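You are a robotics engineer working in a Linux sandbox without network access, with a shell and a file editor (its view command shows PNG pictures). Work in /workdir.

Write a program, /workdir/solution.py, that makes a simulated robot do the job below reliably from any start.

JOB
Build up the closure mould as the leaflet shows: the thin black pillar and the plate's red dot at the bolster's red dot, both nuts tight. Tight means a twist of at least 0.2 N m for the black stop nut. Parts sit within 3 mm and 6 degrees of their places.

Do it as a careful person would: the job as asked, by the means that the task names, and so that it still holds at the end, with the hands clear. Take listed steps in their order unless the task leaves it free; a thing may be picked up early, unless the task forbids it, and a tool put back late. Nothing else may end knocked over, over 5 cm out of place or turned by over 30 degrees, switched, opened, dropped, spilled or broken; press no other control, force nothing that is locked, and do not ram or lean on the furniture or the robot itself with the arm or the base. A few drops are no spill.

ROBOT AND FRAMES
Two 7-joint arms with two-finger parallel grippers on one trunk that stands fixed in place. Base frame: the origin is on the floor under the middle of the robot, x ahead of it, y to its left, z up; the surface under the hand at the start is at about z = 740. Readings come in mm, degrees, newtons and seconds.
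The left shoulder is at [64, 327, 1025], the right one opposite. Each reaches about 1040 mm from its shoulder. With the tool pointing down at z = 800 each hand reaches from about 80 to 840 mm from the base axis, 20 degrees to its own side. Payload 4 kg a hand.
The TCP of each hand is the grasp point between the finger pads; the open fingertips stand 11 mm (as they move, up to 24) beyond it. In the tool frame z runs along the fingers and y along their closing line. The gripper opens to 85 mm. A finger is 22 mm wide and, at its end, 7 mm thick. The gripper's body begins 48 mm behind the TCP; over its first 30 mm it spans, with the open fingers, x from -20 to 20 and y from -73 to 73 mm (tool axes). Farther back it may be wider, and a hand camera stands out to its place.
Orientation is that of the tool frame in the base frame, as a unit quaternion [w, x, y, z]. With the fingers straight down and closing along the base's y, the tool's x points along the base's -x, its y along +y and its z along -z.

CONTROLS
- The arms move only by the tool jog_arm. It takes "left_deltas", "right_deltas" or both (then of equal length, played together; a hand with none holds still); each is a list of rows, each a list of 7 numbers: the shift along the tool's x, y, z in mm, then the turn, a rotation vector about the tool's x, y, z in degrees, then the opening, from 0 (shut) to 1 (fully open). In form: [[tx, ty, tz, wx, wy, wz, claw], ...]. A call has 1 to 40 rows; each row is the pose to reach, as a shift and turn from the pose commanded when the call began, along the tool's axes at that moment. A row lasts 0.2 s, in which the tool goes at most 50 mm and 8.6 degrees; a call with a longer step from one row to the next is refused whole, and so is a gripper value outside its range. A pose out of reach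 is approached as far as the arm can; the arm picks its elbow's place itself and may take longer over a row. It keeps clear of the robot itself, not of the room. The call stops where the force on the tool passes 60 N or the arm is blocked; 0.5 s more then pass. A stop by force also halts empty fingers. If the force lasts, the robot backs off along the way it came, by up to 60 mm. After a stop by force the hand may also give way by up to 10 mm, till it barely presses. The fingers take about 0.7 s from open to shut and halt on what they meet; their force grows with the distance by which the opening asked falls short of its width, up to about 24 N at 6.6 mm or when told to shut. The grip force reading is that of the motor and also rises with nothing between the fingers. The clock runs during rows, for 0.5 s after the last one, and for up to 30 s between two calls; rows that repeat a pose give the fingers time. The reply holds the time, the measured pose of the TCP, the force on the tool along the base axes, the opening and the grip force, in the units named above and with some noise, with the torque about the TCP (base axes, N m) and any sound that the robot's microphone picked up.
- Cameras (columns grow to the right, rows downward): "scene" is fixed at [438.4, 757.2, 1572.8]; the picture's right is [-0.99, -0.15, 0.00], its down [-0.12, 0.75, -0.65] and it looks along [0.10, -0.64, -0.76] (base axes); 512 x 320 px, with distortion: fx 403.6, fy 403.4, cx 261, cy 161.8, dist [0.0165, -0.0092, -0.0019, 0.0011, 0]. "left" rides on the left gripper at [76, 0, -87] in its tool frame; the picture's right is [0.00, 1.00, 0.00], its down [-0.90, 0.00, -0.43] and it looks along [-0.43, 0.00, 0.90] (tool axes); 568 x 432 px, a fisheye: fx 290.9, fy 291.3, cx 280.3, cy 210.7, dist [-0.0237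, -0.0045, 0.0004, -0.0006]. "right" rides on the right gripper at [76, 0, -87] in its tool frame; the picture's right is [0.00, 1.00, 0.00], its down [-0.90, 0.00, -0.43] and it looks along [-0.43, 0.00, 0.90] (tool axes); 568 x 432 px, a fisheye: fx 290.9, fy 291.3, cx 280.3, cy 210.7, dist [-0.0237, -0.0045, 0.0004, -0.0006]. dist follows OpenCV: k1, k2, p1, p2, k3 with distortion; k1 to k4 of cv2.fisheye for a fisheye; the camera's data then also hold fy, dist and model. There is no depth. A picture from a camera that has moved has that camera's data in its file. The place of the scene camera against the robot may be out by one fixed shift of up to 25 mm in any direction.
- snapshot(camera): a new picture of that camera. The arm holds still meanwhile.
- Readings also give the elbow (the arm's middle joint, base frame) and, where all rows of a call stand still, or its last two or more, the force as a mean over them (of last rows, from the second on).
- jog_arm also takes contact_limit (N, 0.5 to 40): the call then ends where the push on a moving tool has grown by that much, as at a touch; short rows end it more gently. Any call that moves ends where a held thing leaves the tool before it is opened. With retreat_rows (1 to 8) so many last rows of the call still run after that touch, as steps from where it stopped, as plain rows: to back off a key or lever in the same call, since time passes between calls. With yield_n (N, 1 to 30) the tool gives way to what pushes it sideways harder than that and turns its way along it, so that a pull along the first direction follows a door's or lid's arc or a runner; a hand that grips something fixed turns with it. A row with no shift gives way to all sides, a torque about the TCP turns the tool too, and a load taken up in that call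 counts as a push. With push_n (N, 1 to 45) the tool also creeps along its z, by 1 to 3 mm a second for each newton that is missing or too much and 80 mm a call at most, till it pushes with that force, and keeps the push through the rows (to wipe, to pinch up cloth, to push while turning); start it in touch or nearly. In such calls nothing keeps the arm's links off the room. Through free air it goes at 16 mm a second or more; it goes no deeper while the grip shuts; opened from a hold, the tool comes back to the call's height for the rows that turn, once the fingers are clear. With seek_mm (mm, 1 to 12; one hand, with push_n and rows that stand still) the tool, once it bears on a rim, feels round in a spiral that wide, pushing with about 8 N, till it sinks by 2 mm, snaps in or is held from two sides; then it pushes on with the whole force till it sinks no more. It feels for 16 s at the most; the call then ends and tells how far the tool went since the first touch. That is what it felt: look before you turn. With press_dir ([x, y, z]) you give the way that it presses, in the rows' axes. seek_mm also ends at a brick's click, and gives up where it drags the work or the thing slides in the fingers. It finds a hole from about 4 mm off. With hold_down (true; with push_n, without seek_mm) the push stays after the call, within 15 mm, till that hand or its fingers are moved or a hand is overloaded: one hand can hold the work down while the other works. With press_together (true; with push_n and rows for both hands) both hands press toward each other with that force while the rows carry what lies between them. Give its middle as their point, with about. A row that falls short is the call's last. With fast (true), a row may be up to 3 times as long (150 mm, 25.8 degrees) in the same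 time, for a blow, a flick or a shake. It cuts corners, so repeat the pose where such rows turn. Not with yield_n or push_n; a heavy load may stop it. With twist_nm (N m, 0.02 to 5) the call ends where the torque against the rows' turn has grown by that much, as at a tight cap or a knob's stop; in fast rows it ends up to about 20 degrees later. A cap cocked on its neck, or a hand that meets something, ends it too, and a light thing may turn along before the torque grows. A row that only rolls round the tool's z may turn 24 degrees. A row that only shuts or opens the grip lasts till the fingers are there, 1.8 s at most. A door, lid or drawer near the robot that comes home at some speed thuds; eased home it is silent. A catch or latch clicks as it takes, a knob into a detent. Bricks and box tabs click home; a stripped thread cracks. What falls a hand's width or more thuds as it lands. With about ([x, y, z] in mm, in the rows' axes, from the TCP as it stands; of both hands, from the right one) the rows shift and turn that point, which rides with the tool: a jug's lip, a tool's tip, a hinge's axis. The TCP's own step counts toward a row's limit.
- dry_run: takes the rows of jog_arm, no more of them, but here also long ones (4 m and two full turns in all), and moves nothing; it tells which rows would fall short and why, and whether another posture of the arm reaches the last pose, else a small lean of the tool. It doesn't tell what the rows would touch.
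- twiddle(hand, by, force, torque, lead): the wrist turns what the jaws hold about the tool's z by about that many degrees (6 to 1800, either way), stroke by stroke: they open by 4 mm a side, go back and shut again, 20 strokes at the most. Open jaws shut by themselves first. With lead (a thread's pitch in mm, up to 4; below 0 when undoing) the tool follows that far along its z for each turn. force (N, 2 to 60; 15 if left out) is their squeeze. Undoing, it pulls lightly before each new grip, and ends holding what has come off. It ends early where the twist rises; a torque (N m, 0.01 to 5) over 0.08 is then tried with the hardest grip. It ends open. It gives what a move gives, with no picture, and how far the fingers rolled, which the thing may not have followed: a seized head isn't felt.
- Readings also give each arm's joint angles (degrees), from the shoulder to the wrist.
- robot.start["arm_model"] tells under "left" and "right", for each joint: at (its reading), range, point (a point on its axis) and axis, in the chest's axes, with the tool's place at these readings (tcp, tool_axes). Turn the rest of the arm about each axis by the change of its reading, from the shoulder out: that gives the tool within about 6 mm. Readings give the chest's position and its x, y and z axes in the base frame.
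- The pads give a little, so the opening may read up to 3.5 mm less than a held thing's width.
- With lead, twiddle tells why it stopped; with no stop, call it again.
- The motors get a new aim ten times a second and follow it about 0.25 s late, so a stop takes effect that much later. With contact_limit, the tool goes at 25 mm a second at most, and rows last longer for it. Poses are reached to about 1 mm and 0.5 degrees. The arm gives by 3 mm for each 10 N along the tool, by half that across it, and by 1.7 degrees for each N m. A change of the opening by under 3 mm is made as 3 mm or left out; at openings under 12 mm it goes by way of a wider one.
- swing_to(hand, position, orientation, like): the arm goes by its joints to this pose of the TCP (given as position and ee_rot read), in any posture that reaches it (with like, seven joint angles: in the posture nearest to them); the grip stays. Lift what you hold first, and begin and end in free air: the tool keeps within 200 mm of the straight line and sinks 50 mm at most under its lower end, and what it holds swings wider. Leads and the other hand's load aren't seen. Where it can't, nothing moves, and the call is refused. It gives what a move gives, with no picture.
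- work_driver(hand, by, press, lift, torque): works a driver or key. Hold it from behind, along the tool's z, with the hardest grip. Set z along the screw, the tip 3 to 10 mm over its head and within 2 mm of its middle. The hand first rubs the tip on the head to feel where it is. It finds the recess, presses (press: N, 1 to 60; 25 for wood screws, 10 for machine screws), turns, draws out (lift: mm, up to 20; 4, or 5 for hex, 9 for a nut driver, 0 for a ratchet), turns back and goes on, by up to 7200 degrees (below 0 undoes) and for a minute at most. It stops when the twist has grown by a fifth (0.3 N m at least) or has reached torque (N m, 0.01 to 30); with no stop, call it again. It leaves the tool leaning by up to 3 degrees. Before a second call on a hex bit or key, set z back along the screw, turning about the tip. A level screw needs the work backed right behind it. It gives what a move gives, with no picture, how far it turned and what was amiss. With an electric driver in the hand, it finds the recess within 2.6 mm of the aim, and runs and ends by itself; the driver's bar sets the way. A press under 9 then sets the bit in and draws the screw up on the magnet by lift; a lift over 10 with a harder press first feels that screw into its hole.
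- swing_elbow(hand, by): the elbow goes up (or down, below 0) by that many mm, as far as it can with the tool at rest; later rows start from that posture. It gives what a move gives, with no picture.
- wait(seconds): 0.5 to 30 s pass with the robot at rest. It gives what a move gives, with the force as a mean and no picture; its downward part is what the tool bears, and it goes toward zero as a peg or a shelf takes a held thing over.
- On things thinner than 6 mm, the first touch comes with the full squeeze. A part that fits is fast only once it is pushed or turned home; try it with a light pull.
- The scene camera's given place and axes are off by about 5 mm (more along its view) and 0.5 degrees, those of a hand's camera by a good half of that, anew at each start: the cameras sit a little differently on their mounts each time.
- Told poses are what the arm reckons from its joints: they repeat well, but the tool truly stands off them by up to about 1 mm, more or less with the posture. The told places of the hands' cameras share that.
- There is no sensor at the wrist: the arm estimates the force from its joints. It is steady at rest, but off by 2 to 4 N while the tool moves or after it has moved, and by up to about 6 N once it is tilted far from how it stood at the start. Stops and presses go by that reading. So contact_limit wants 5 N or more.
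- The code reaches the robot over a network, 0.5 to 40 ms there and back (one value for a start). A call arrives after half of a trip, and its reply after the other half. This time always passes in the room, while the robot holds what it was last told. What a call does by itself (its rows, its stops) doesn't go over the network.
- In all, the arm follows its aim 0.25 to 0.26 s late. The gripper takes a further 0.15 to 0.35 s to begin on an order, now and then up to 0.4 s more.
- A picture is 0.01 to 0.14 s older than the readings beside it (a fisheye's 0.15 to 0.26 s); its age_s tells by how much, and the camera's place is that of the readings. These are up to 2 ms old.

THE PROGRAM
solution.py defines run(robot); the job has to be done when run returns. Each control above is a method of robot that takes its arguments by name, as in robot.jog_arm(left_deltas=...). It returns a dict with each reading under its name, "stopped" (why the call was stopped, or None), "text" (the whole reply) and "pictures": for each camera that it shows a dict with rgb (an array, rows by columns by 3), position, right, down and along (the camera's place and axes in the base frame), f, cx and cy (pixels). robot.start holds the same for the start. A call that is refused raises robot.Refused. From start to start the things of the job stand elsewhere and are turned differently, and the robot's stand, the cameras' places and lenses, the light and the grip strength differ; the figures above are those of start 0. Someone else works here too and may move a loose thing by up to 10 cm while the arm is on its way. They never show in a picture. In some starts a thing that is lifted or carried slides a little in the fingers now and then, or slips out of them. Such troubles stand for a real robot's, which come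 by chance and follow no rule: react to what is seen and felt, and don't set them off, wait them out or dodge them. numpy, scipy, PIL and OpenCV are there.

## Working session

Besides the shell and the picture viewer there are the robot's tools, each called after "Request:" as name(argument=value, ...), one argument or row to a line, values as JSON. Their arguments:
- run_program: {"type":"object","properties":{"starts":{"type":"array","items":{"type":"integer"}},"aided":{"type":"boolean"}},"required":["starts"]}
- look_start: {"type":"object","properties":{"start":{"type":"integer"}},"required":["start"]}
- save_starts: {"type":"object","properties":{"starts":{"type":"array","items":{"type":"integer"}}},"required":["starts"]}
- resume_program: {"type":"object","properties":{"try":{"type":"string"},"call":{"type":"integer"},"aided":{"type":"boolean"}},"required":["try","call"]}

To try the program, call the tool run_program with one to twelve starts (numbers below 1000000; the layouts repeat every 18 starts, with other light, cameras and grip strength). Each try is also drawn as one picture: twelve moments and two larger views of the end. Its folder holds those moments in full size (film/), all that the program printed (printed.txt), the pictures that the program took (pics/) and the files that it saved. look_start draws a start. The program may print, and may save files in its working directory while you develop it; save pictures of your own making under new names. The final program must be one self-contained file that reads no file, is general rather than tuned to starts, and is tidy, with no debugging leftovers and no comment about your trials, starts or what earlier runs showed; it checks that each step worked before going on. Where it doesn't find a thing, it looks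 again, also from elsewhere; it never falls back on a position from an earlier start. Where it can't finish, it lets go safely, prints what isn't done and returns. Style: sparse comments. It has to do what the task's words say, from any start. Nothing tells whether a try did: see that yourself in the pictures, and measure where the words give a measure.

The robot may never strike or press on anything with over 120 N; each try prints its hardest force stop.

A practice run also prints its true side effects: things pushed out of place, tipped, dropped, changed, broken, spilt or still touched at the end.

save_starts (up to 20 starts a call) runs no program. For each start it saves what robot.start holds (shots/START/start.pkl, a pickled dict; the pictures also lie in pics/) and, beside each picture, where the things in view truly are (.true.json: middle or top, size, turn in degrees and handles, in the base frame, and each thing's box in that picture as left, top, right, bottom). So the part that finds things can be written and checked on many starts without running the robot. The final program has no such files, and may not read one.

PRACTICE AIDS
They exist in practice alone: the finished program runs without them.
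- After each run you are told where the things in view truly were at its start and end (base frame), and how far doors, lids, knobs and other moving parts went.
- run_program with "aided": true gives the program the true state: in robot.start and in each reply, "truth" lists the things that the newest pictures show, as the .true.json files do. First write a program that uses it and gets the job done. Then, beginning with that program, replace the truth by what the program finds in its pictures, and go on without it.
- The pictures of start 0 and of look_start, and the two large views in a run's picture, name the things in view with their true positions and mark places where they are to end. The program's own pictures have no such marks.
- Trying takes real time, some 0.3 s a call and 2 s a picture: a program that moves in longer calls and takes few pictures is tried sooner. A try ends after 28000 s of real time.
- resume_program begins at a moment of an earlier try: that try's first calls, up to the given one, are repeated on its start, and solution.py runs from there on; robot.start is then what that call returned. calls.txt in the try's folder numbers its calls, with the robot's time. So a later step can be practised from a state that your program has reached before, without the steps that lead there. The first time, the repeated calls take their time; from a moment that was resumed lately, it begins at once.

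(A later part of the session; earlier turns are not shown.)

```bash
cd /workdir; python3 -c "
import pickle,cv2,numpy as np
ims=[]
for s in range(18):
    d=pickle.load(open(f'shots/{s}/start.pkl','rb'))
    ims.append(np.hstack([d['pictures']['right']['rgb'],d['pictures']['left']['rgb']]))
    print(s,d['left_ee_rot'],d['right_ee_rot'],d['left_joint angles'],d['right_joint angles'],[ (c,p['f'],p['rgb'].shape) for c,p in d['pictures'].items()])
cv2.imwrite('v/h0.png',np.vstack([ims[3],ims[9],ims[5]])[...,::-1])
"; ls runs runs/*
```

```text
0 [-0.001, 0.0, 1.0, -0.001] [0.0, 0.0, 1.0, 0.0] [128.6, -36.5, 68.1, 91.1, 34.3, 101.8, 122.9] [23.2, 21.7, -14.3, 69.6, 5.3, 89.3, 143.3] [('scene', 403.6, (320, 512, 3)), ('right', 290.9, (432, 568, 3)), ('left', 290.9, (432, 568, 3))]
1 [0.001, 0.0, 1.0, -0.001] [-0.001, 0.0, 1.0, -0.001] [122.3, -41.9, 77.7, 96.2, 40.8, 93.4, 134.3] [11.6, 24.1, -29.7, 82.2, 12.0, 77.0, 138.1] [('scene', 373.7, (320, 512, 3)), ('right', 290.9, (432, 568, 3)), ('left', 290.9, (432, 568, 3))]
2 [0.001, -0.001, 1.0, -0.001] [0.002, 0.001, 1.0, 0.0] [-51.2, 36.2, -96.5, 83.3, 36.5, 99.2, 139.9] [18.7, 24.1, -21.8, 79.1, 9.0, 78.3, 139.4] [('scene', 324.6, (320, 512, 3)), ('right', 290.9, (432, 568, 3)), ('left', 290.9, (432, 568, 3))]
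3 [0.0, 0.0, 1.0, 0.0] [0.0, 0.0, 1.0, 0.0] [47.3, 38.0, 3.1, 40.9, -2.0, 101.1, 134.8] [-57.0, 24.4, 23.3, 80.6, -9.6, 77.0, -99.4] [('scene', 319.1, (320, 512, 3)), ('right', 290.9, (432, 568, 3)), ('left', 290.9, (432, 568, 3))]
4 [0.001, -0.001, 1.0, 0.0] [-0.001, 0.0, 1.0, 0.0] [125.3, -40.3, 76.4, 88.3, 39.7, 100.0, 135.2] [0.8, 17.8, -36.6, 74.3, 10.5, 91.3, 144.2] [('scene', 431.9, (320, 512, 3)), ('right', 290.9, (432, 568, 3)), ('left', 290.9, (432, 568, 3))]
5 [0.0, 0.0, 1.0, 0.002] [0.0, 0.0, 1.0, 0.0] [-41.0, 29.0, -76.3, 83.8, 28.2, 89.0, 145.9] [0.8, 20.6, -37.6, 85.3, 12.7, 78.3, 140.8] [('scene', 431.9, (320, 512, 3)), ('right', 290.9, (432, 568, 3)), ('left', 290.9, (432, 568, 3))]
6 [0.0, 0.0, 1.0, 0.0] [0.0, 0.001, 1.0, 0.0] [-55.8, 26.2, -84.2, 86.5, 26.0, 90.6, 152.5] [11.9, 34.8, -28.4, 66.2, 15.9, 82.6, 142.0] [('scene', 431.9, (320, 512, 3)), ('right', 290.9, (432, 568, 3)), ('left', 290.9, (432, 568, 3))]
7 [0.001, -0.001, 1.0, 0.0] [0.001, 0.001, 1.0, 0.001] [127.2, -40.9, 74.5, 85.1, 40.6, 103.9, 134.1] [4.5, 18.2, -32.4, 75.7, 9.6, 88.7, 144.1] [('scene', 333.7, (320, 512, 3)), ('right', 290.9, (432, 568, 3)), ('left', 290.9, (432, 568, 3))]
8 [0.001, 0.001, 1.0, 0.0] [0.0, 0.0, 1.0, 0.0] [-46.2, 31.3, -78.9, 92.7, 31.1, 81.9, 144.3] [20.5, 24.7, -20.0, 78.8, 8.4, 78.0, 139.4] [('scene', 333.9, (320, 512, 3)), ('right', 290.9, (432, 568, 3)), ('left', 290.9, (432, 568, 3))]
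9 [0.0, 0.0, 1.0, -0.001] [-0.001, -0.001, 1.0, 0.0] [-13.9, 4.4, 21.8, 96.9, -1.7, 79.0, -144.0] [49.6, 24.2, 0.1, 71.5, -0.1, 84.4, 130.6] [('scene', 388.1, (320, 512, 3)), ('right', 290.9, (432, 568, 3)), ('left', 290.9, (432, 568, 3))]
10 [0.001, -0.001, 1.0, 0.001] [0.001, 0.001, 1.0, 0.0] [-32.0, 15.4, -46.9, 84.7, 11.3, 84.7, 165.0] [20.0, 22.8, -19.4, 74.6, 7.5, 83.7, 141.1] [('scene', 289.3, (320, 512, 3)), ('right', 290.9, (432, 568, 3)), ('left', 290.9, (432, 568, 3))]
11 [0.001, 0.001, 1.0, 0.001] [0.0, 0.001, 1.0, 0.001] [37.0, 31.0, 71.8, 90.2, -29.7, 80.5, -142.6] [8.4, 22.9, -32.2, 82.6, 12.2, 77.9, 138.8] [('scene', 431.9, (320, 512, 3)), ('right', 290.9, (432, 568, 3)), ('left', 290.9, (432, 568, 3))]
12 [-0.001, 0.0, 1.0, -0.001] [-0.001, 0.003, 1.0, 0.0] [-8.1, 29.1, 31.9, 76.4, -15.2, 78.9, -140.3] [34.3, 16.0, -9.7, 86.0, 2.6, 78.3, 135.6] [('scene', 426.2, (320, 512, 3)), ('right', 290.9, (432, 568, 3)), ('left', 290.9, (432, 568, 3))]
13 [0.0, 0.001, 1.0, 0.001] [0.0, 0.001, 1.0, 0.0] [41.0, 19.4, 62.2, 79.4, -17.0, 91.2, -160.5] [7.9, 21.8, -31.6, 82.0, 11.4, 79.4, 140.2] [('scene', 316.7, (320, 512, 3)), ('right', 290.9, (432, 568, 3)), ('left', 290.9, (432, 568, 3))]
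14 [0.0, 0.0, 1.0, 0.0] [0.0, 0.0, 1.0, 0.0] [-43.5, 27.0, -73.2, 88.4, 25.9, 83.9, 149.2] [13.2, 20.3, -24.7, 76.0, 8.4, 85.5, 142.8] [('scene', 329.9, (320, 512, 3)), ('right', 290.9, (432, 568, 3)), ('left', 290.9, (432, 568, 3))]
15 [0.001, 0.0, 1.0, 0.001] [0.001, 0.001, 1.0, 0.0] [58.6, 16.5, 79.2, 85.1, -16.1, 91.5, -160.3] [37.3, 14.9, -6.0, 80.3, 1.6, 84.8, 136.7] [('scene', 355.6, (320, 512, 3)), ('right', 290.9, (432, 568, 3)), ('left', 290.9, (432, 568, 3))]
16 [0.0, 0.0, 1.0, 0.0] [0.001, -0.001, 1.0, 0.0] [-9.6, 20.0, -48.9, 84.5, 15.0, 82.3, 140.5] [-1.9, 19.4, -40.3, 82.0, 12.6, 83.2, 141.7] [('scene', 405.6, (320, 512, 3)), ('right', 290.9, (432, 568, 3)), ('left', 290.9, (432, 568, 3))]
17 [0.0, 0.0, 1.0, 0.0] [0.0, 0.0, 1.0, 0.0] [-35.2, 36.6, -76.8, 89.2, 35.8, 82.8, 136.3] [18.2, 21.6, -21.0, 70.0, 7.5, 89.7, 142.1] [('scene', 318.1, (320, 512, 3)), ('right', 290.9, (432, 568, 3)), ('left', 290.9, (432, 568, 3))]
runs:
002_start5

runs/002_start5:
pics
```

View /workdir/v/h0.png

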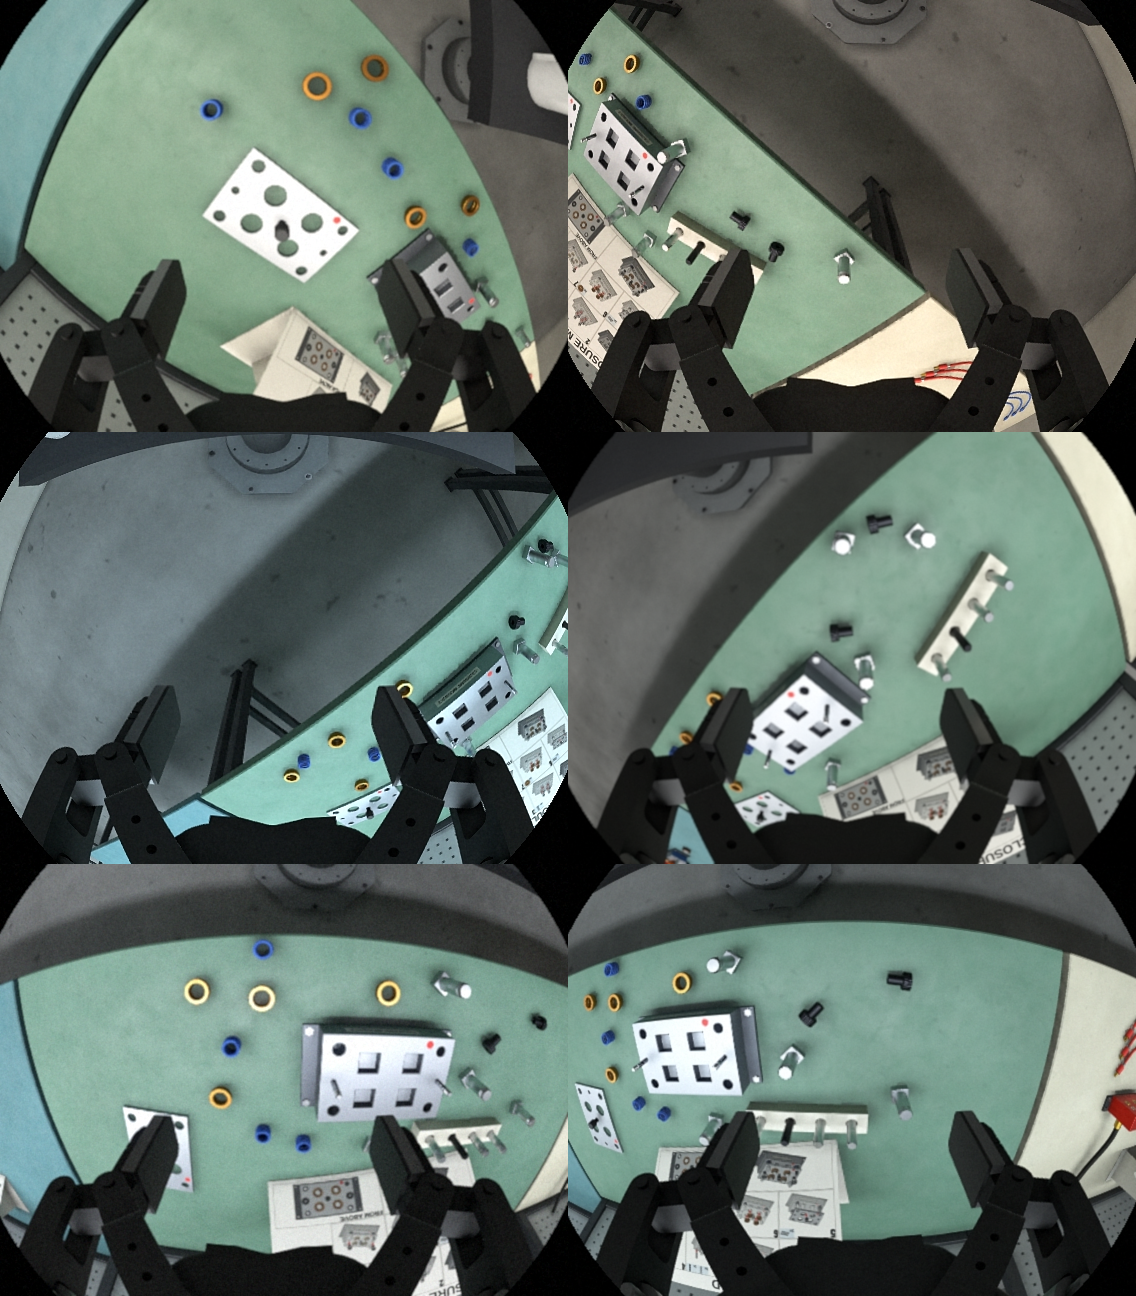

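```bash
mkdir -p /workdir/dev; cd /workdir; cat > dev/base.py <<'EOF'
import numpy as np
import cv2
from scipy.spatial.transform import Rotation as Rot

DOWN = np.diag([-1.0, 1.0, -1.0])


def rz(deg):
    return Rot.from_euler('z', deg, degrees=True).as_matrix()


def down(yaw, lean=0.0):
    return rz(yaw) @ Rot.from_euler('y', -lean, degrees=True).as_matrix() @ DOWN


class Cam:
    def __init__(self, pic):
        self.rgb = pic.get('rgb')
        self.p = np.array(pic['position'], float)
        m = np.array([pic['right'], pic['down'], pic['along']], float).T
        u, _, vt = np.linalg.svd(m)
        self.R = u @ vt
        self.K = np.array([[pic['f'], 0, pic['cx']], [0, pic.get('fy', pic['f']), pic['cy']], [0, 0, 1.0]])
        self.d = np.array(pic['dist'], float)
        self.fish = pic.get('model') == 'fisheye'

    def project(self, pts):
        q = (np.asarray(pts, float) - self.p) @ self.R
        if self.fish:
            r = np.hypot(q[..., 0], q[..., 1]) + 1e-9
            t = np.arctan2(r, q[..., 2])
            k = self.d
            td = t * (1 + k[0] * t**2 + k[1] * t**4 + k[2] * t**6 + k[3] * t**8)
            x, y = q[..., 0] * td / r, q[..., 1] * td / r
        else:
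            a, b = q[..., 0] / q[..., 2], q[..., 1] / q[..., 2]
            k1, k2, p1, p2, k3 = self.d
            r2 = a * a + b * b
            s = 1 + k1 * r2 + k2 * r2**2 + k3 * r2**3
            x = a * s + 2 * p1 * a * b + p2 * (r2 + 2 * a * a)
            y = b * s + p1 * (r2 + 2 * b * b) + 2 * p2 * a * b
        return np.stack([x * self.K[0, 0] + self.K[0, 2], y * self.K[1, 1] + self.K[1, 2]], -1)

    def ray(self, px):
        px = np.asarray(px, float)
        flat = px.reshape(-1, 1, 2)
        if self.fish:
            x = (flat[:, 0] - self.K[:2, 2]) / np.diag(self.K)[:2]
            td = np.hypot(x[:, 0], x[:, 1]) + 1e-9
            t = td.copy()
            k = self.d
            for _ in range(8):
                t = td / (1 + k[0] * t**2 + k[1] * t**4 + k[2] * t**6 + k[3] * t**8)
            q = np.column_stack([x * (np.sin(t) / td)[:, None], np.cos(t)])
        else:
            x = cv2.undistortPoints(flat, self.K, self.d)[:, 0]
            q = np.column_stack([x, np.ones(len(x))])
            q /= np.linalg.norm(q, axis=1)[:, None]
        return (q @ self.R.T).reshape(px.shape[:-1] + (3,))

    def hit(self, px, z):
        d = self.ray(px)
        return self.p + d * ((z - self.p[2]) / d[..., 2])[..., None]


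class Arm:
    def __init__(self, robot, name):
        self.robot, self.name = robot, name
        self.read(robot.start)
        self.claw = 1.0

    def read(self, r):
        n = self.name
        self.r = r
        self.p = np.array(r[n + '_position'], float)
        w, x, y, z = r[n + '_ee_rot']
        self.R = Rot.from_quat([x, y, z, w]).as_matrix()
        self.width = r[n + '_width']
        self.force = np.array(r[n + '_ft_force'])
        self.q = np.array(r[n + '_joint angles'])
        return r

    def rows(self, p, R, claw, step=45.0, turn=8.0):
        d = self.R.T @ (np.asarray(p, float) - self.p)
        w = Rot.from_matrix(self.R.T @ R).as_rotvec(degrees=True)
        n = int(max(1, np.ceil(np.linalg.norm(d) / step), np.ceil(np.linalg.norm(w) / turn)))
        return [[*(d * k / n), *(w * k / n), claw] for k in range(1, n + 1)]

    def jog(self, rows, **kw):
        rows = [[float(v) for v in r] for r in rows]
        self.claw = rows[-1][6]
        return self.read(self.robot.jog_arm(**{self.name + '_deltas': rows}, **kw))

    def move(self, p, R=None, claw=None, step=45.0, turn=8.0, **kw):
        R = self.R if R is None else R
        rows = self.rows(p, R, self.claw if claw is None else claw, step, turn)
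        return self.jog(rows, **kw)

    def look(self):
        r = self.robot.snapshot(camera=self.name)
        return Cam(r['pictures'][self.name])
EOF
python3 -c "
import sys; sys.path.insert(0,'dev')
from base import *
import pickle
d=pickle.load(open('shots/5/start.pkl','rb'))
c=Cam(d['pictures']['scene'])
for px in [(1185-1024,455-320),(1335-1024,408-320)]: print(c.hit(px,740))
for px in [(1292-1024,500-320),(1273-1024,526-320)]: print(c.hit(px,785))
for px in [(1211-1024,540-320),(1160-1024,572-320)]: print(c.hit(px,750))
c=Cam(d['pictures']['right'])
print(c.hit((160,1150-864),745))
"

```

```text
[725.99443873 274.96866336 740.        ]
[ 781.39864496 -151.83214815  740.        ]
[533.01793087  23.52090759 785.        ]
[477.9830146   82.43694107 785.        ]
[482.09850075 239.90473794 750.        ]
[429.36498899 372.9853231  750.        ]
[ 705.85595462 -360.19256382  745.        ]
```

```bash
cd /workdir; cat > dev/ex1.py <<'EOF'

def run(robot):
    L, R = Arm(robot, 'left'), Arm(robot, 'right')
    L.move([450, 520, 1080])
    def cam_to(A, c, Rm):
        A.move(np.array(c) - Rm @ np.array([76, 0, -87.0]), Rm)
        print(A.p, A.q, A.r['stopped'])
        return A.look()
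    cam_to(R, [520, 20, 1020], down(7, 35))
    for y in (-70, 30, 130):
        cam_to(R, [660 - 0.13 * (y - 60), y - 20, 1020], down(7, 35))
    for y in (130, 30, -70):
        cam_to(R, [620 - 0.13 * (y - 60), y - 20, 940], down(7, 35))
    cam_to(R, [470, 20, 1000], down(0, 0))
    cam_to(R, [470, 20, 970], down(0, -10))
    cam_to(R, [400, -170, 900], down(0, 0))
    cam_to(R, [620, -360, 920], down(0, 0))
    R.move([450, -300, 1050], down(0))
    cam_to(L, [400, 373, 900], down(0, 0))
    cam_to(L, [400, 373, 870], down(0, 0))
    cam_to(L, [400, 300, 950], down(0, 0))
    cam_to(L, [430, 260, 920], down(0, 0))
    cam_to(L, [570, 230, 960], down(0, 0))
    cam_to(L, [450, 200, 980], down(-60, 0))
EOF
cat dev/base.py dev/ex1.py > solution.py
```

```text
(no output)
```

Request:
run_program(
  starts=[5],
  aided=true,
)

```text
start 5: the program ran to its end; ended at 33 s after 36 calls; force stops 0; side effects: none; picture: runs/003_start5/film.png
truly, at the start (base frame, mm): thin black pillar middle [669.0, 187.0, 787.0], turned -92.0 degrees; die spring middle [677.0, -92.0, 752.0], turned 88.0 degrees; guide pillar middle [668.0, 135.0, 787.0], turned -92.0 degrees; die spring middle [504.0, -199.0, 752.0], turned -78.0 degrees; guide pillar middle [672.0, 291.0, 787.0], turned -92.0 degrees; die spring middle [371.0, -153.0, 752.0], turned -128.0 degrees; guide pillar middle [670.0, 239.0, 787.0], turned -92.0 degrees; die spring middle [655.0, -159.0, 752.0], turned 2.0 degrees; mould core middle [628.0, 372.0, 776.0], turned -174.0 degrees; stripper ring middle [588.0, -223.0, 748.0], turned -72.0 degrees; mould core middle [401.0, 108.0, 776.0], turned 55.0 degrees; stripper ring middle [437.0, -155.0, 748.0], turned 39.0 degrees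; mould core middle [557.0, 198.0, 776.0], turned 44.0 degrees; stripper ring middle [424.0, 18.0, 748.0], turned -111.0 degrees; mould core middle [689.0, 31.0, 776.0], turned 167.0 degrees; stripper ring middle [424.0, -243.0, 748.0], turned -33.0 degrees
truly, at the end (base frame, mm): thin black pillar middle [669.0, 187.0, 787.0], turned -92.0 degrees; die spring middle [677.0, -92.0, 752.0], turned 88.0 degrees; guide pillar middle [668.0, 135.0, 787.0], turned -92.0 degrees; die spring middle [504.0, -199.0, 752.0], turned -78.0 degrees; guide pillar middle [672.0, 291.0, 787.0], turned -92.0 degrees; die spring middle [371.0, -153.0, 752.0], turned -128.0 degrees; guide pillar middle [670.0, 239.0, 787.0], turned -92.0 degrees; die spring middle [655.0, -159.0, 752.0], turned 2.0 degrees; mould core middle [628.0, 372.0, 776.0], turned -174.0 degrees; stripper ring middle [588.0, -223.0, 748.0], turned -72.0 degrees; mould core middle [401.0, 108.0, 776.0], turned 55.0 degrees; stripper ring middle [399.0, -101.0, 748.0], turned 33.0 degrees; mould core middle [557.0, 198.0, 776.0], turned 44.0 degrees; stripper ring middle [424.0, 18.0, 748.0], turned -111.0 degrees; mould core middle [689.0, 31.0, 776.0], turned 167.0 degrees; stripper ring middle [424.0, -243.0, 748.0], turned -33.0 degrees
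[631.8  32.7 992.4] [ 26.9  36.3 -23.8  79.3  49.   46.6 115.4] None
[788.2 -76.2 993.3] [ 10.   47.7 -29.5  59.1  43.2  48.5 141.4] None
[775.   23.7 991.5] [ 22.2  52.6 -26.7  48.3  44.8  55.4 136.2] None
[762.3 123.9 992.5] [ 34.7  62.5 -24.9  25.5  44.7  67.1 137.9] None
[723.4 124.5 911.8] [ 34.   58.2 -20.8  50.   48.6  51.3 122. ] None
[734.9  24.3 913. ] [ 23.6  50.5 -20.9  66.8  49.6  40.9 122.3] None
[747.6 -76.1 912. ] [ 13.   46.3 -21.9  76.2  50.1  34.1 127.1] None
[546.8  20.1 915. ] [ 20.8  49.6 -34.1  61.8  26.4  75.2 128.4] None
[528.8  19.3 870.1] [ 19.6  57.3 -35.6  56.1  22.2  81.3 131.9] None
[ 475.9 -170.4  814.5] [ -1.3  41.  -33.9 103.8  31.2  45.  131.5] None
[ 695.9 -360.6  834.5] [-16.2  59.8 -34.8  56.5  31.4  71.5 165.9] None
[476.3 374.7 812.8] [-44.2  52.2 -62.7 108.7  56.6  57.4 135. ] None
[475.4 373.  782.6] [-42.3  54.6 -59.3 110.   60.3  54.  132.2] None
[475.6 300.3 863.8] [-36.6  46.9 -66.6 106.2  49.3  61.8 130.2] None
[505.9 259.6 832.6] [-27.4  52.2 -62.6 101.3  53.   61.5 125.2] None
[646.2 229.9 873. ] [-14.5  60.2 -59.8  66.   49.9  78.7 140.8] None
[488.5 134.  893.5] [-14.2  55.  -75.8  93.2  54.8  76.6 169.8] None
```

```bash
cd /workdir; ls runs/003_start5 runs/003_start5/pics | head -80; cat runs/003_start5/calls.txt | head -20
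```

```text
runs/003_start5:
calls.txt
film
film.png
pics
printed.txt
solution.py

runs/003_start5/pics:
000_left.json
000_left.png
000_right.json
000_right.png
000_scene.json
000_scene.png
004_right.json
004_right.png
006_right.json
006_right.png
008_right.json
008_right.png
010_right.json
010_right.png
013_right.json
013_right.png
015_right.json
015_right.png
017_right.json
017_right.png
019_right.json
019_right.png
022_right.json
022_right.png
024_right.json
024_right.png
026_right.json
026_right.png
030_left.json
030_left.png
032_left.json
032_left.png
034_left.json
034_left.png
037_left.json
037_left.png
039_left.json
039_left.png
041_left.json
041_left.png
1 2.5 s jog_arm
2 5.1 s jog_arm
3 5.1 s snapshot
4 6.6 s jog_arm
5 6.6 s snapshot
6 7.9 s jog_arm
7 7.9 s snapshot
8 9.1 s jog_arm
9 9.2 s snapshot
10 10.9 s jog_arm
11 10.9 s snapshot
12 12.0 s jog_arm
13 12.0 s snapshot
14 13.9 s jog_arm
15 13.9 s snapshot
16 15.4 s jog_arm
17 15.4 s snapshot
18 17.1 s jog_arm
19 17.1 s snapshot
20 18.6 s jog_arm
```

View /workdir/runs/003_start5/film.png

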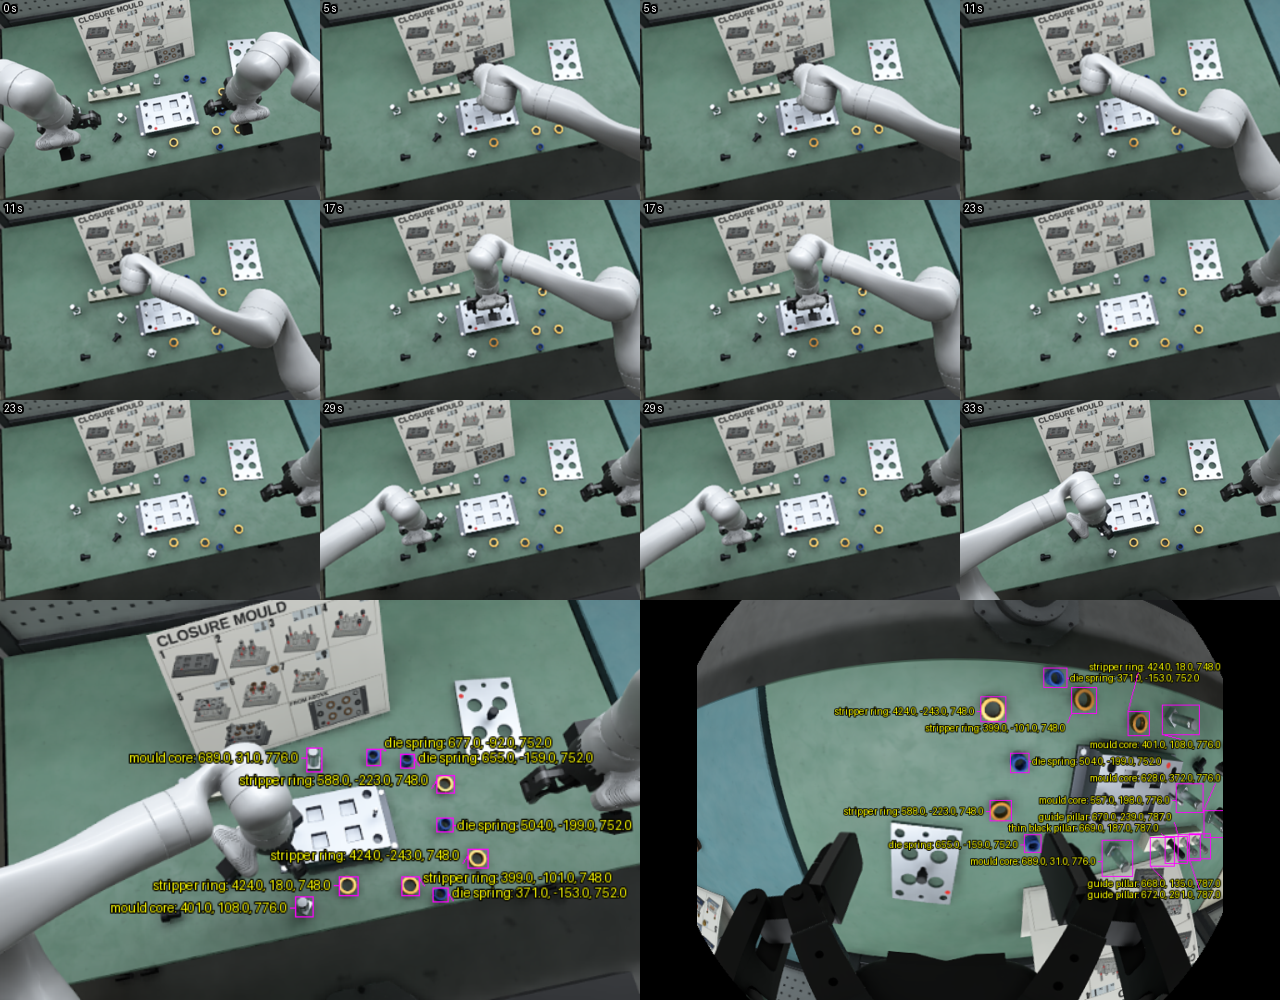

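```bash
cd /workdir; python3 -c "
import cv2,numpy as np
def g(n): return cv2.imread(f'runs/003_start5/pics/{n}.png')
def up(i,k=2): return cv2.resize(cv2.rotate(i,cv2.ROTATE_180),None,fx=k,fy=k,interpolation=cv2.INTER_CUBIC)
cv2.imwrite('v/a.png',np.vstack([np.hstack([up(g('010_right'),1.4),up(g('006_right'),1.4)]),np.hstack([up(g('013_right'),1.4),up(g('017_right'),1.4)])]))
cv2.imwrite('v/b.png',up(g('004_right'),2.5))
"
```

```text
(no output)
```

View /workdir/v/a.png

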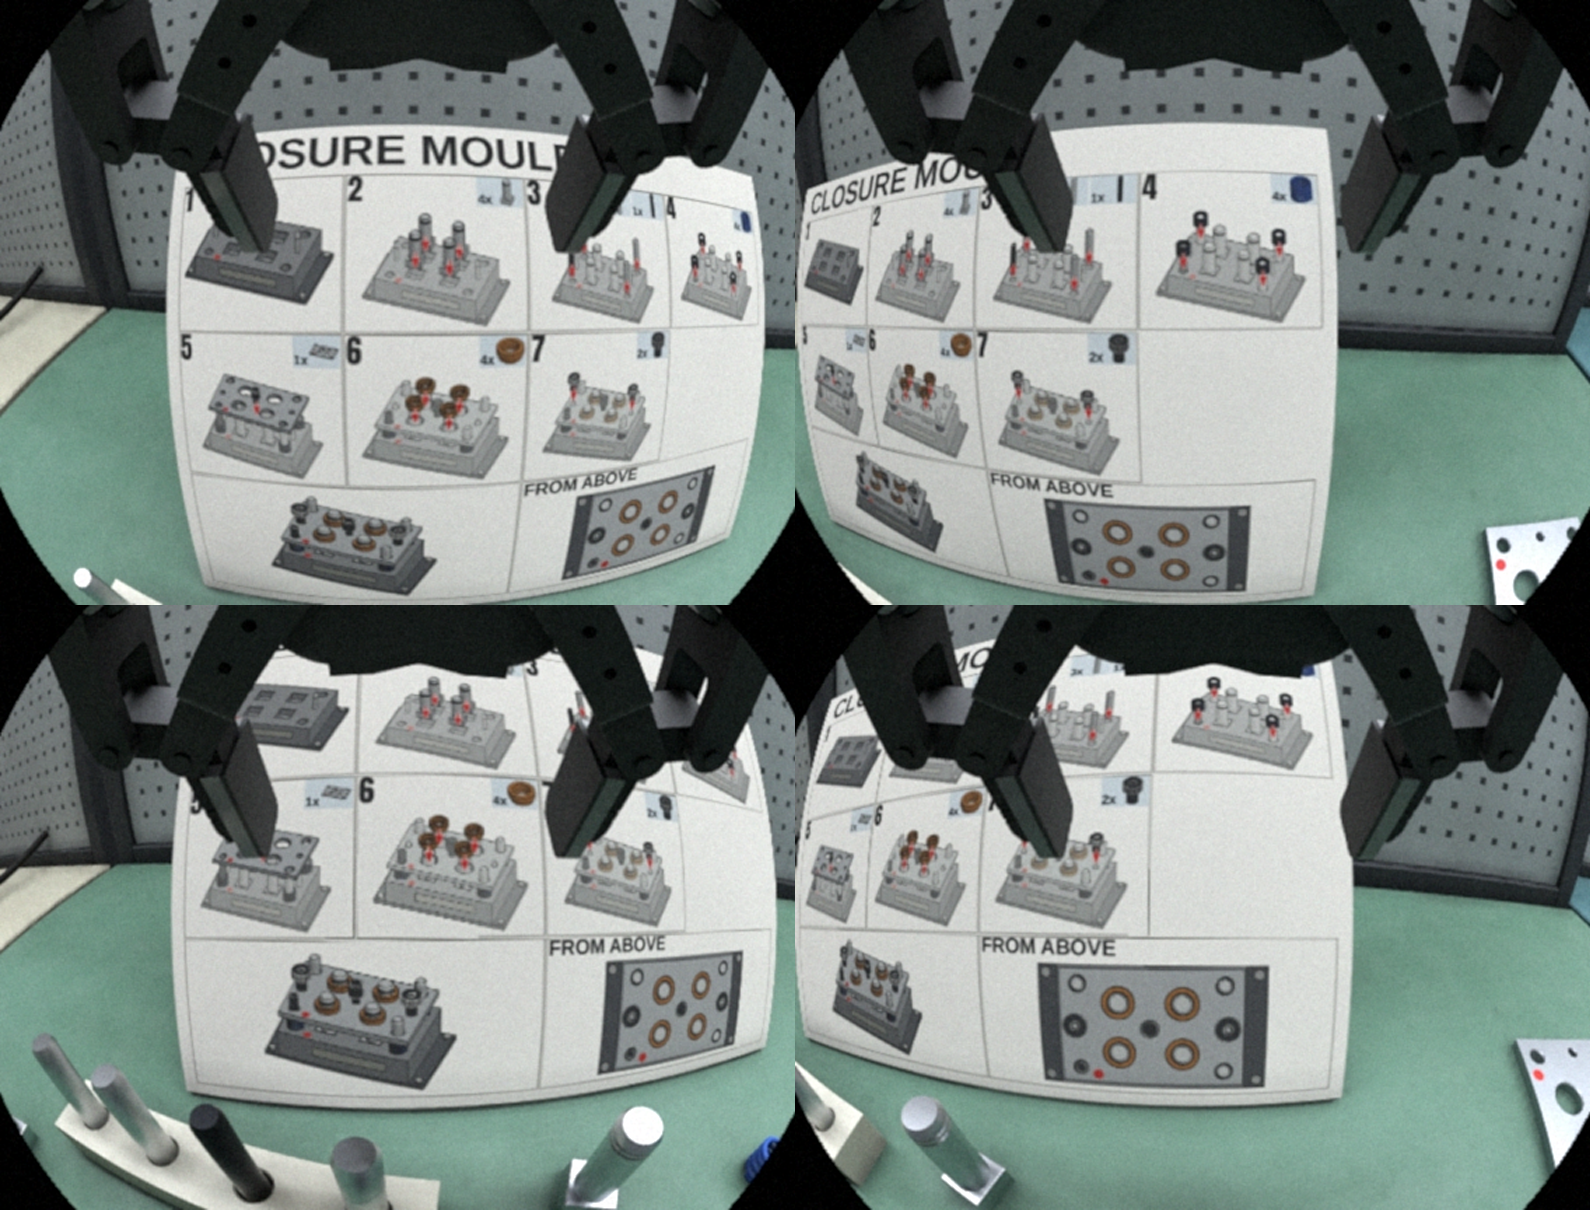

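```bash
cd /workdir; cat > dev/vw.py <<'EOF'
import sys,cv2,numpy as np
# usage: vw.py run scale cols name... 
run=sys.argv[1]; k=float(sys.argv[2]); cols=int(sys.argv[3])
import glob
run=glob.glob(f'/workdir/runs/{run}*')[0]
ims=[]
for n in sys.argv[4:]:
    crop=None
    if ':' in n:
        n,c=n.split(':'); crop=[int(v) for v in c.split(',')]
    f=(glob.glob(f'{run}/pics/{n}*.png')+glob.glob(f'{run}/{n}*.png')+glob.glob(f'{run}/film/{n}*'))[0]
    i=cv2.imread(f)
    if crop: i=i[crop[1]:crop[3],crop[0]:crop[2]]
    i=cv2.resize(i,None,fx=k,fy=k,interpolation=cv2.INTER_CUBIC)
    cv2.putText(i,n,(5,20),0,0.6,(0,255,255),2)
    ims.append(i)
H=max(i.shape[0] for i in ims);W=max(i.shape[1] for i in ims)
ims=[cv2.copyMakeBorder(i,0,H-i.shape[0],0,W-i.shape[1],0) for i in ims]
while len(ims)%cols: ims.append(ims[0]*0)
cv2.imwrite('/workdir/v/a.png',np.vstack([np.hstack(ims[i:i+cols]) for i in range(0,len(ims),cols)]))
EOF
python3 dev/vw.py 003 1.4 2 019 022 024 026; cp v/a.png v/b.png; python3 dev/vw.py 003 1.4 2 032 037 039 041
```

```text
(no output)
```

View /workdir/v/b.png

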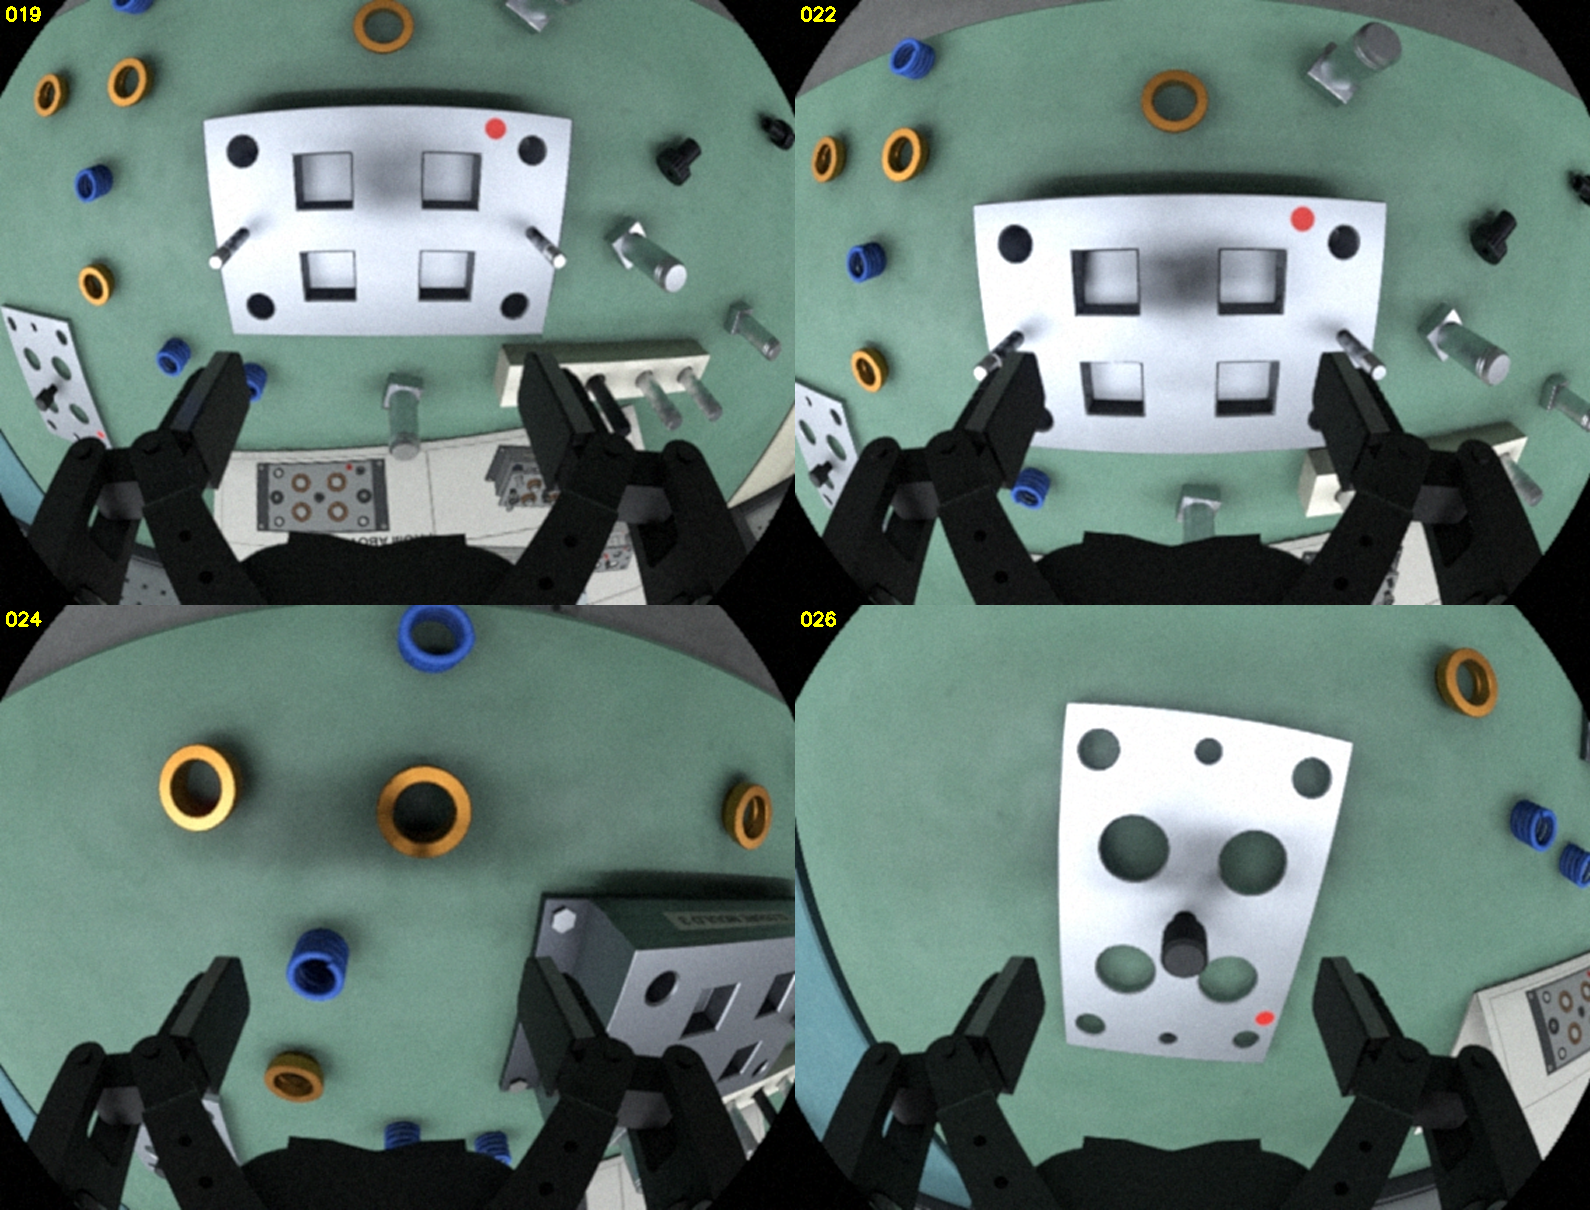

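View /workdir/v/a.png

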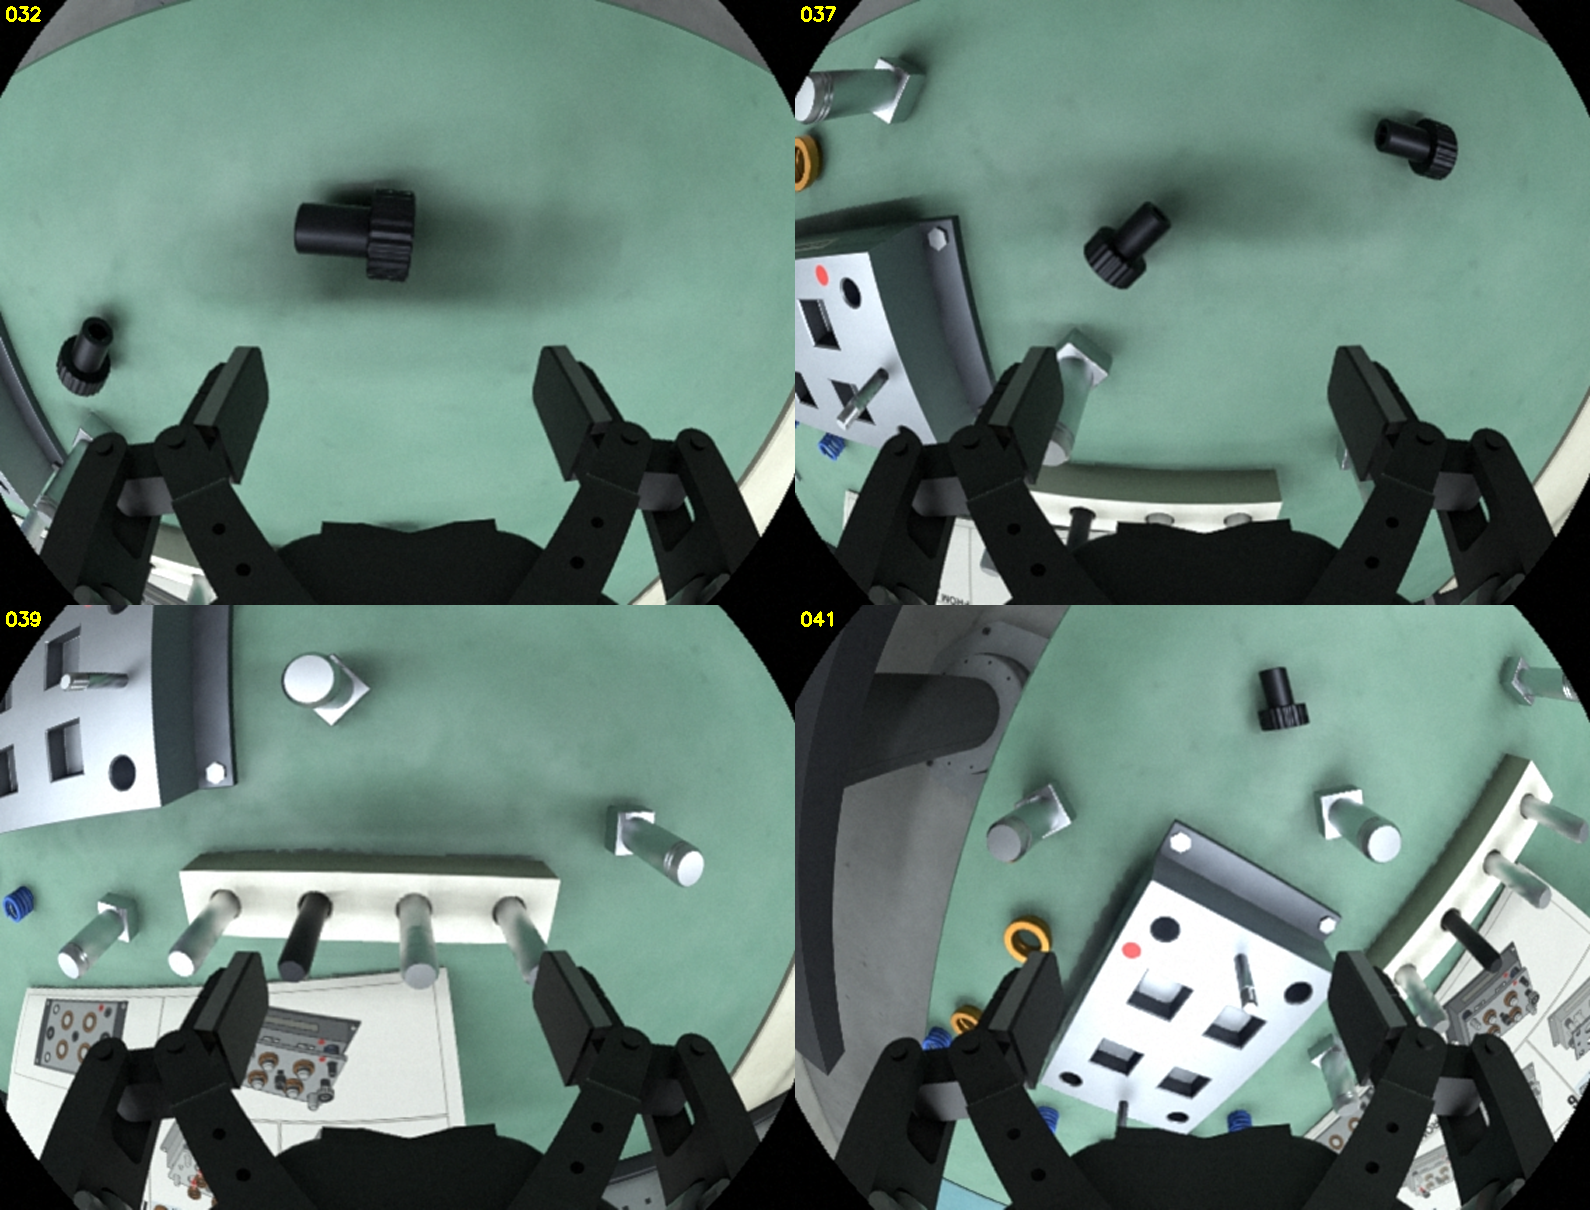

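```bash
cd /workdir; cat > dev/ex2.py <<'EOF'
import time
def run(robot):
    L, R = Arm(robot, 'left'), Arm(robot, 'right')
    R.move([450, -450, 1080])
    st = {'yaw': 0.0, 'lean': 0.0}
    def go(A, p, yaw, lean):
        n = int(max(1, np.linalg.norm(p - A.p) / 45, np.hypot(yaw - st['yaw'], lean - st['lean']) / 7.5)) + 1
        rows = []
        for k in range(1, n + 1):
            s = k / n
            Rk = down(st['yaw'] + s * (yaw - st['yaw']), st['lean'] + s * (lean - st['lean']))
            rows.append([*(A.R.T @ (p - A.p) * s), *Rot.from_matrix(A.R.T @ Rk).as_rotvec(degrees=True), 1.0])
        st.update(yaw=yaw, lean=lean)
        A.jog(rows + rows[-1:])
        print('cmd', np.round(p, 1), yaw, lean, 'err', np.round(A.p - p, 1), np.round(Rot.from_matrix(A.R @ down(yaw, lean).T).as_rotvec(degrees=True), 2), A.q, A.r['stopped'], A.force)
    def view(A, tgt, yaw, lean, dist, off=8):
        Rm = down(yaw, lean)
        a = np.radians(25.5 - off)
        d = Rm @ np.array([-np.sin(a), 0, np.cos(a)])
        go(A, np.array(tgt) - d * dist - Rm @ np.array([76, 0, -87.0]), yaw, lean)
        return A.look()
    B = [533, 23, 785]
    view(L, B, 0, 0, 260)
    view(L, B, 60, 0, 240)
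    view(L, B, 60, -20, 220)
    view(L, B, 100, -15, 220)
    view(L, B, 150, 0, 240)
    view(L, B, 150, -20, 200)
    view(L, B, 150, 20, 270)
    view(L, B, 180, -18, 200)
    view(L, B, 180, -18, 300)
    view(L, B, 230, -18, 220)
    view(L, B, 270, 0, 240)
    view(L, B, 270, 25, 280)
    C = [557, 198, 776]
    view(L, C, 270, 0, 220)
    view(L, C, 200, 0, 200)
    view(L, C, 150, 15, 230)
    view(L, C, 90, -15, 190)
    N = [429, 373, 752]
    view(L, N, 90, 0, 220)
    view(L, N, 90, -18, 140)
    view(L, N, 180, -18, 140)
    view(L, N, 180, 15, 170)
    view(L, N, 270, 20, 170)
    go(L, np.array([450, 200, 1000.0]), 270, 55)
    R.move([450, -50, 950], down(0))
    L.look()
    R.move([450, -50, 950], down(0), claw=0.3)
    R.move([450, -50, 950], down(0), claw=0.3)
    L.look()
    R.move([450, -50, 950], down(-90), claw=0.3)
    L.look()
    R.move([450, -50, 950], down(-90), claw=1.0)
    R.move([450, -50, 950], down(-90), claw=1.0)
    L.look()
    go(L, np.array([450, 400, 1050.0]), 200, 0)
    st.update(yaw=-90, lean=0)
    P = [706, -360, 745]
    view(R, P, -90, -18, 230)
    view(R, P, -180, -18, 200)
    view(R, P, -180, 0, 220)
    view(R, P, -270, 0, 200)
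    view(R, P, -270, 25, 230)
    view(R, [424, -243, 748], -200, 0, 180)
    view(R, [424, -243, 748], -200, 35, 200)
    view(R, [504, -199, 752], -200, 35, 200)
EOF
cat dev/base.py dev/ex2.py > solution.py
```

```text
(no output)
```

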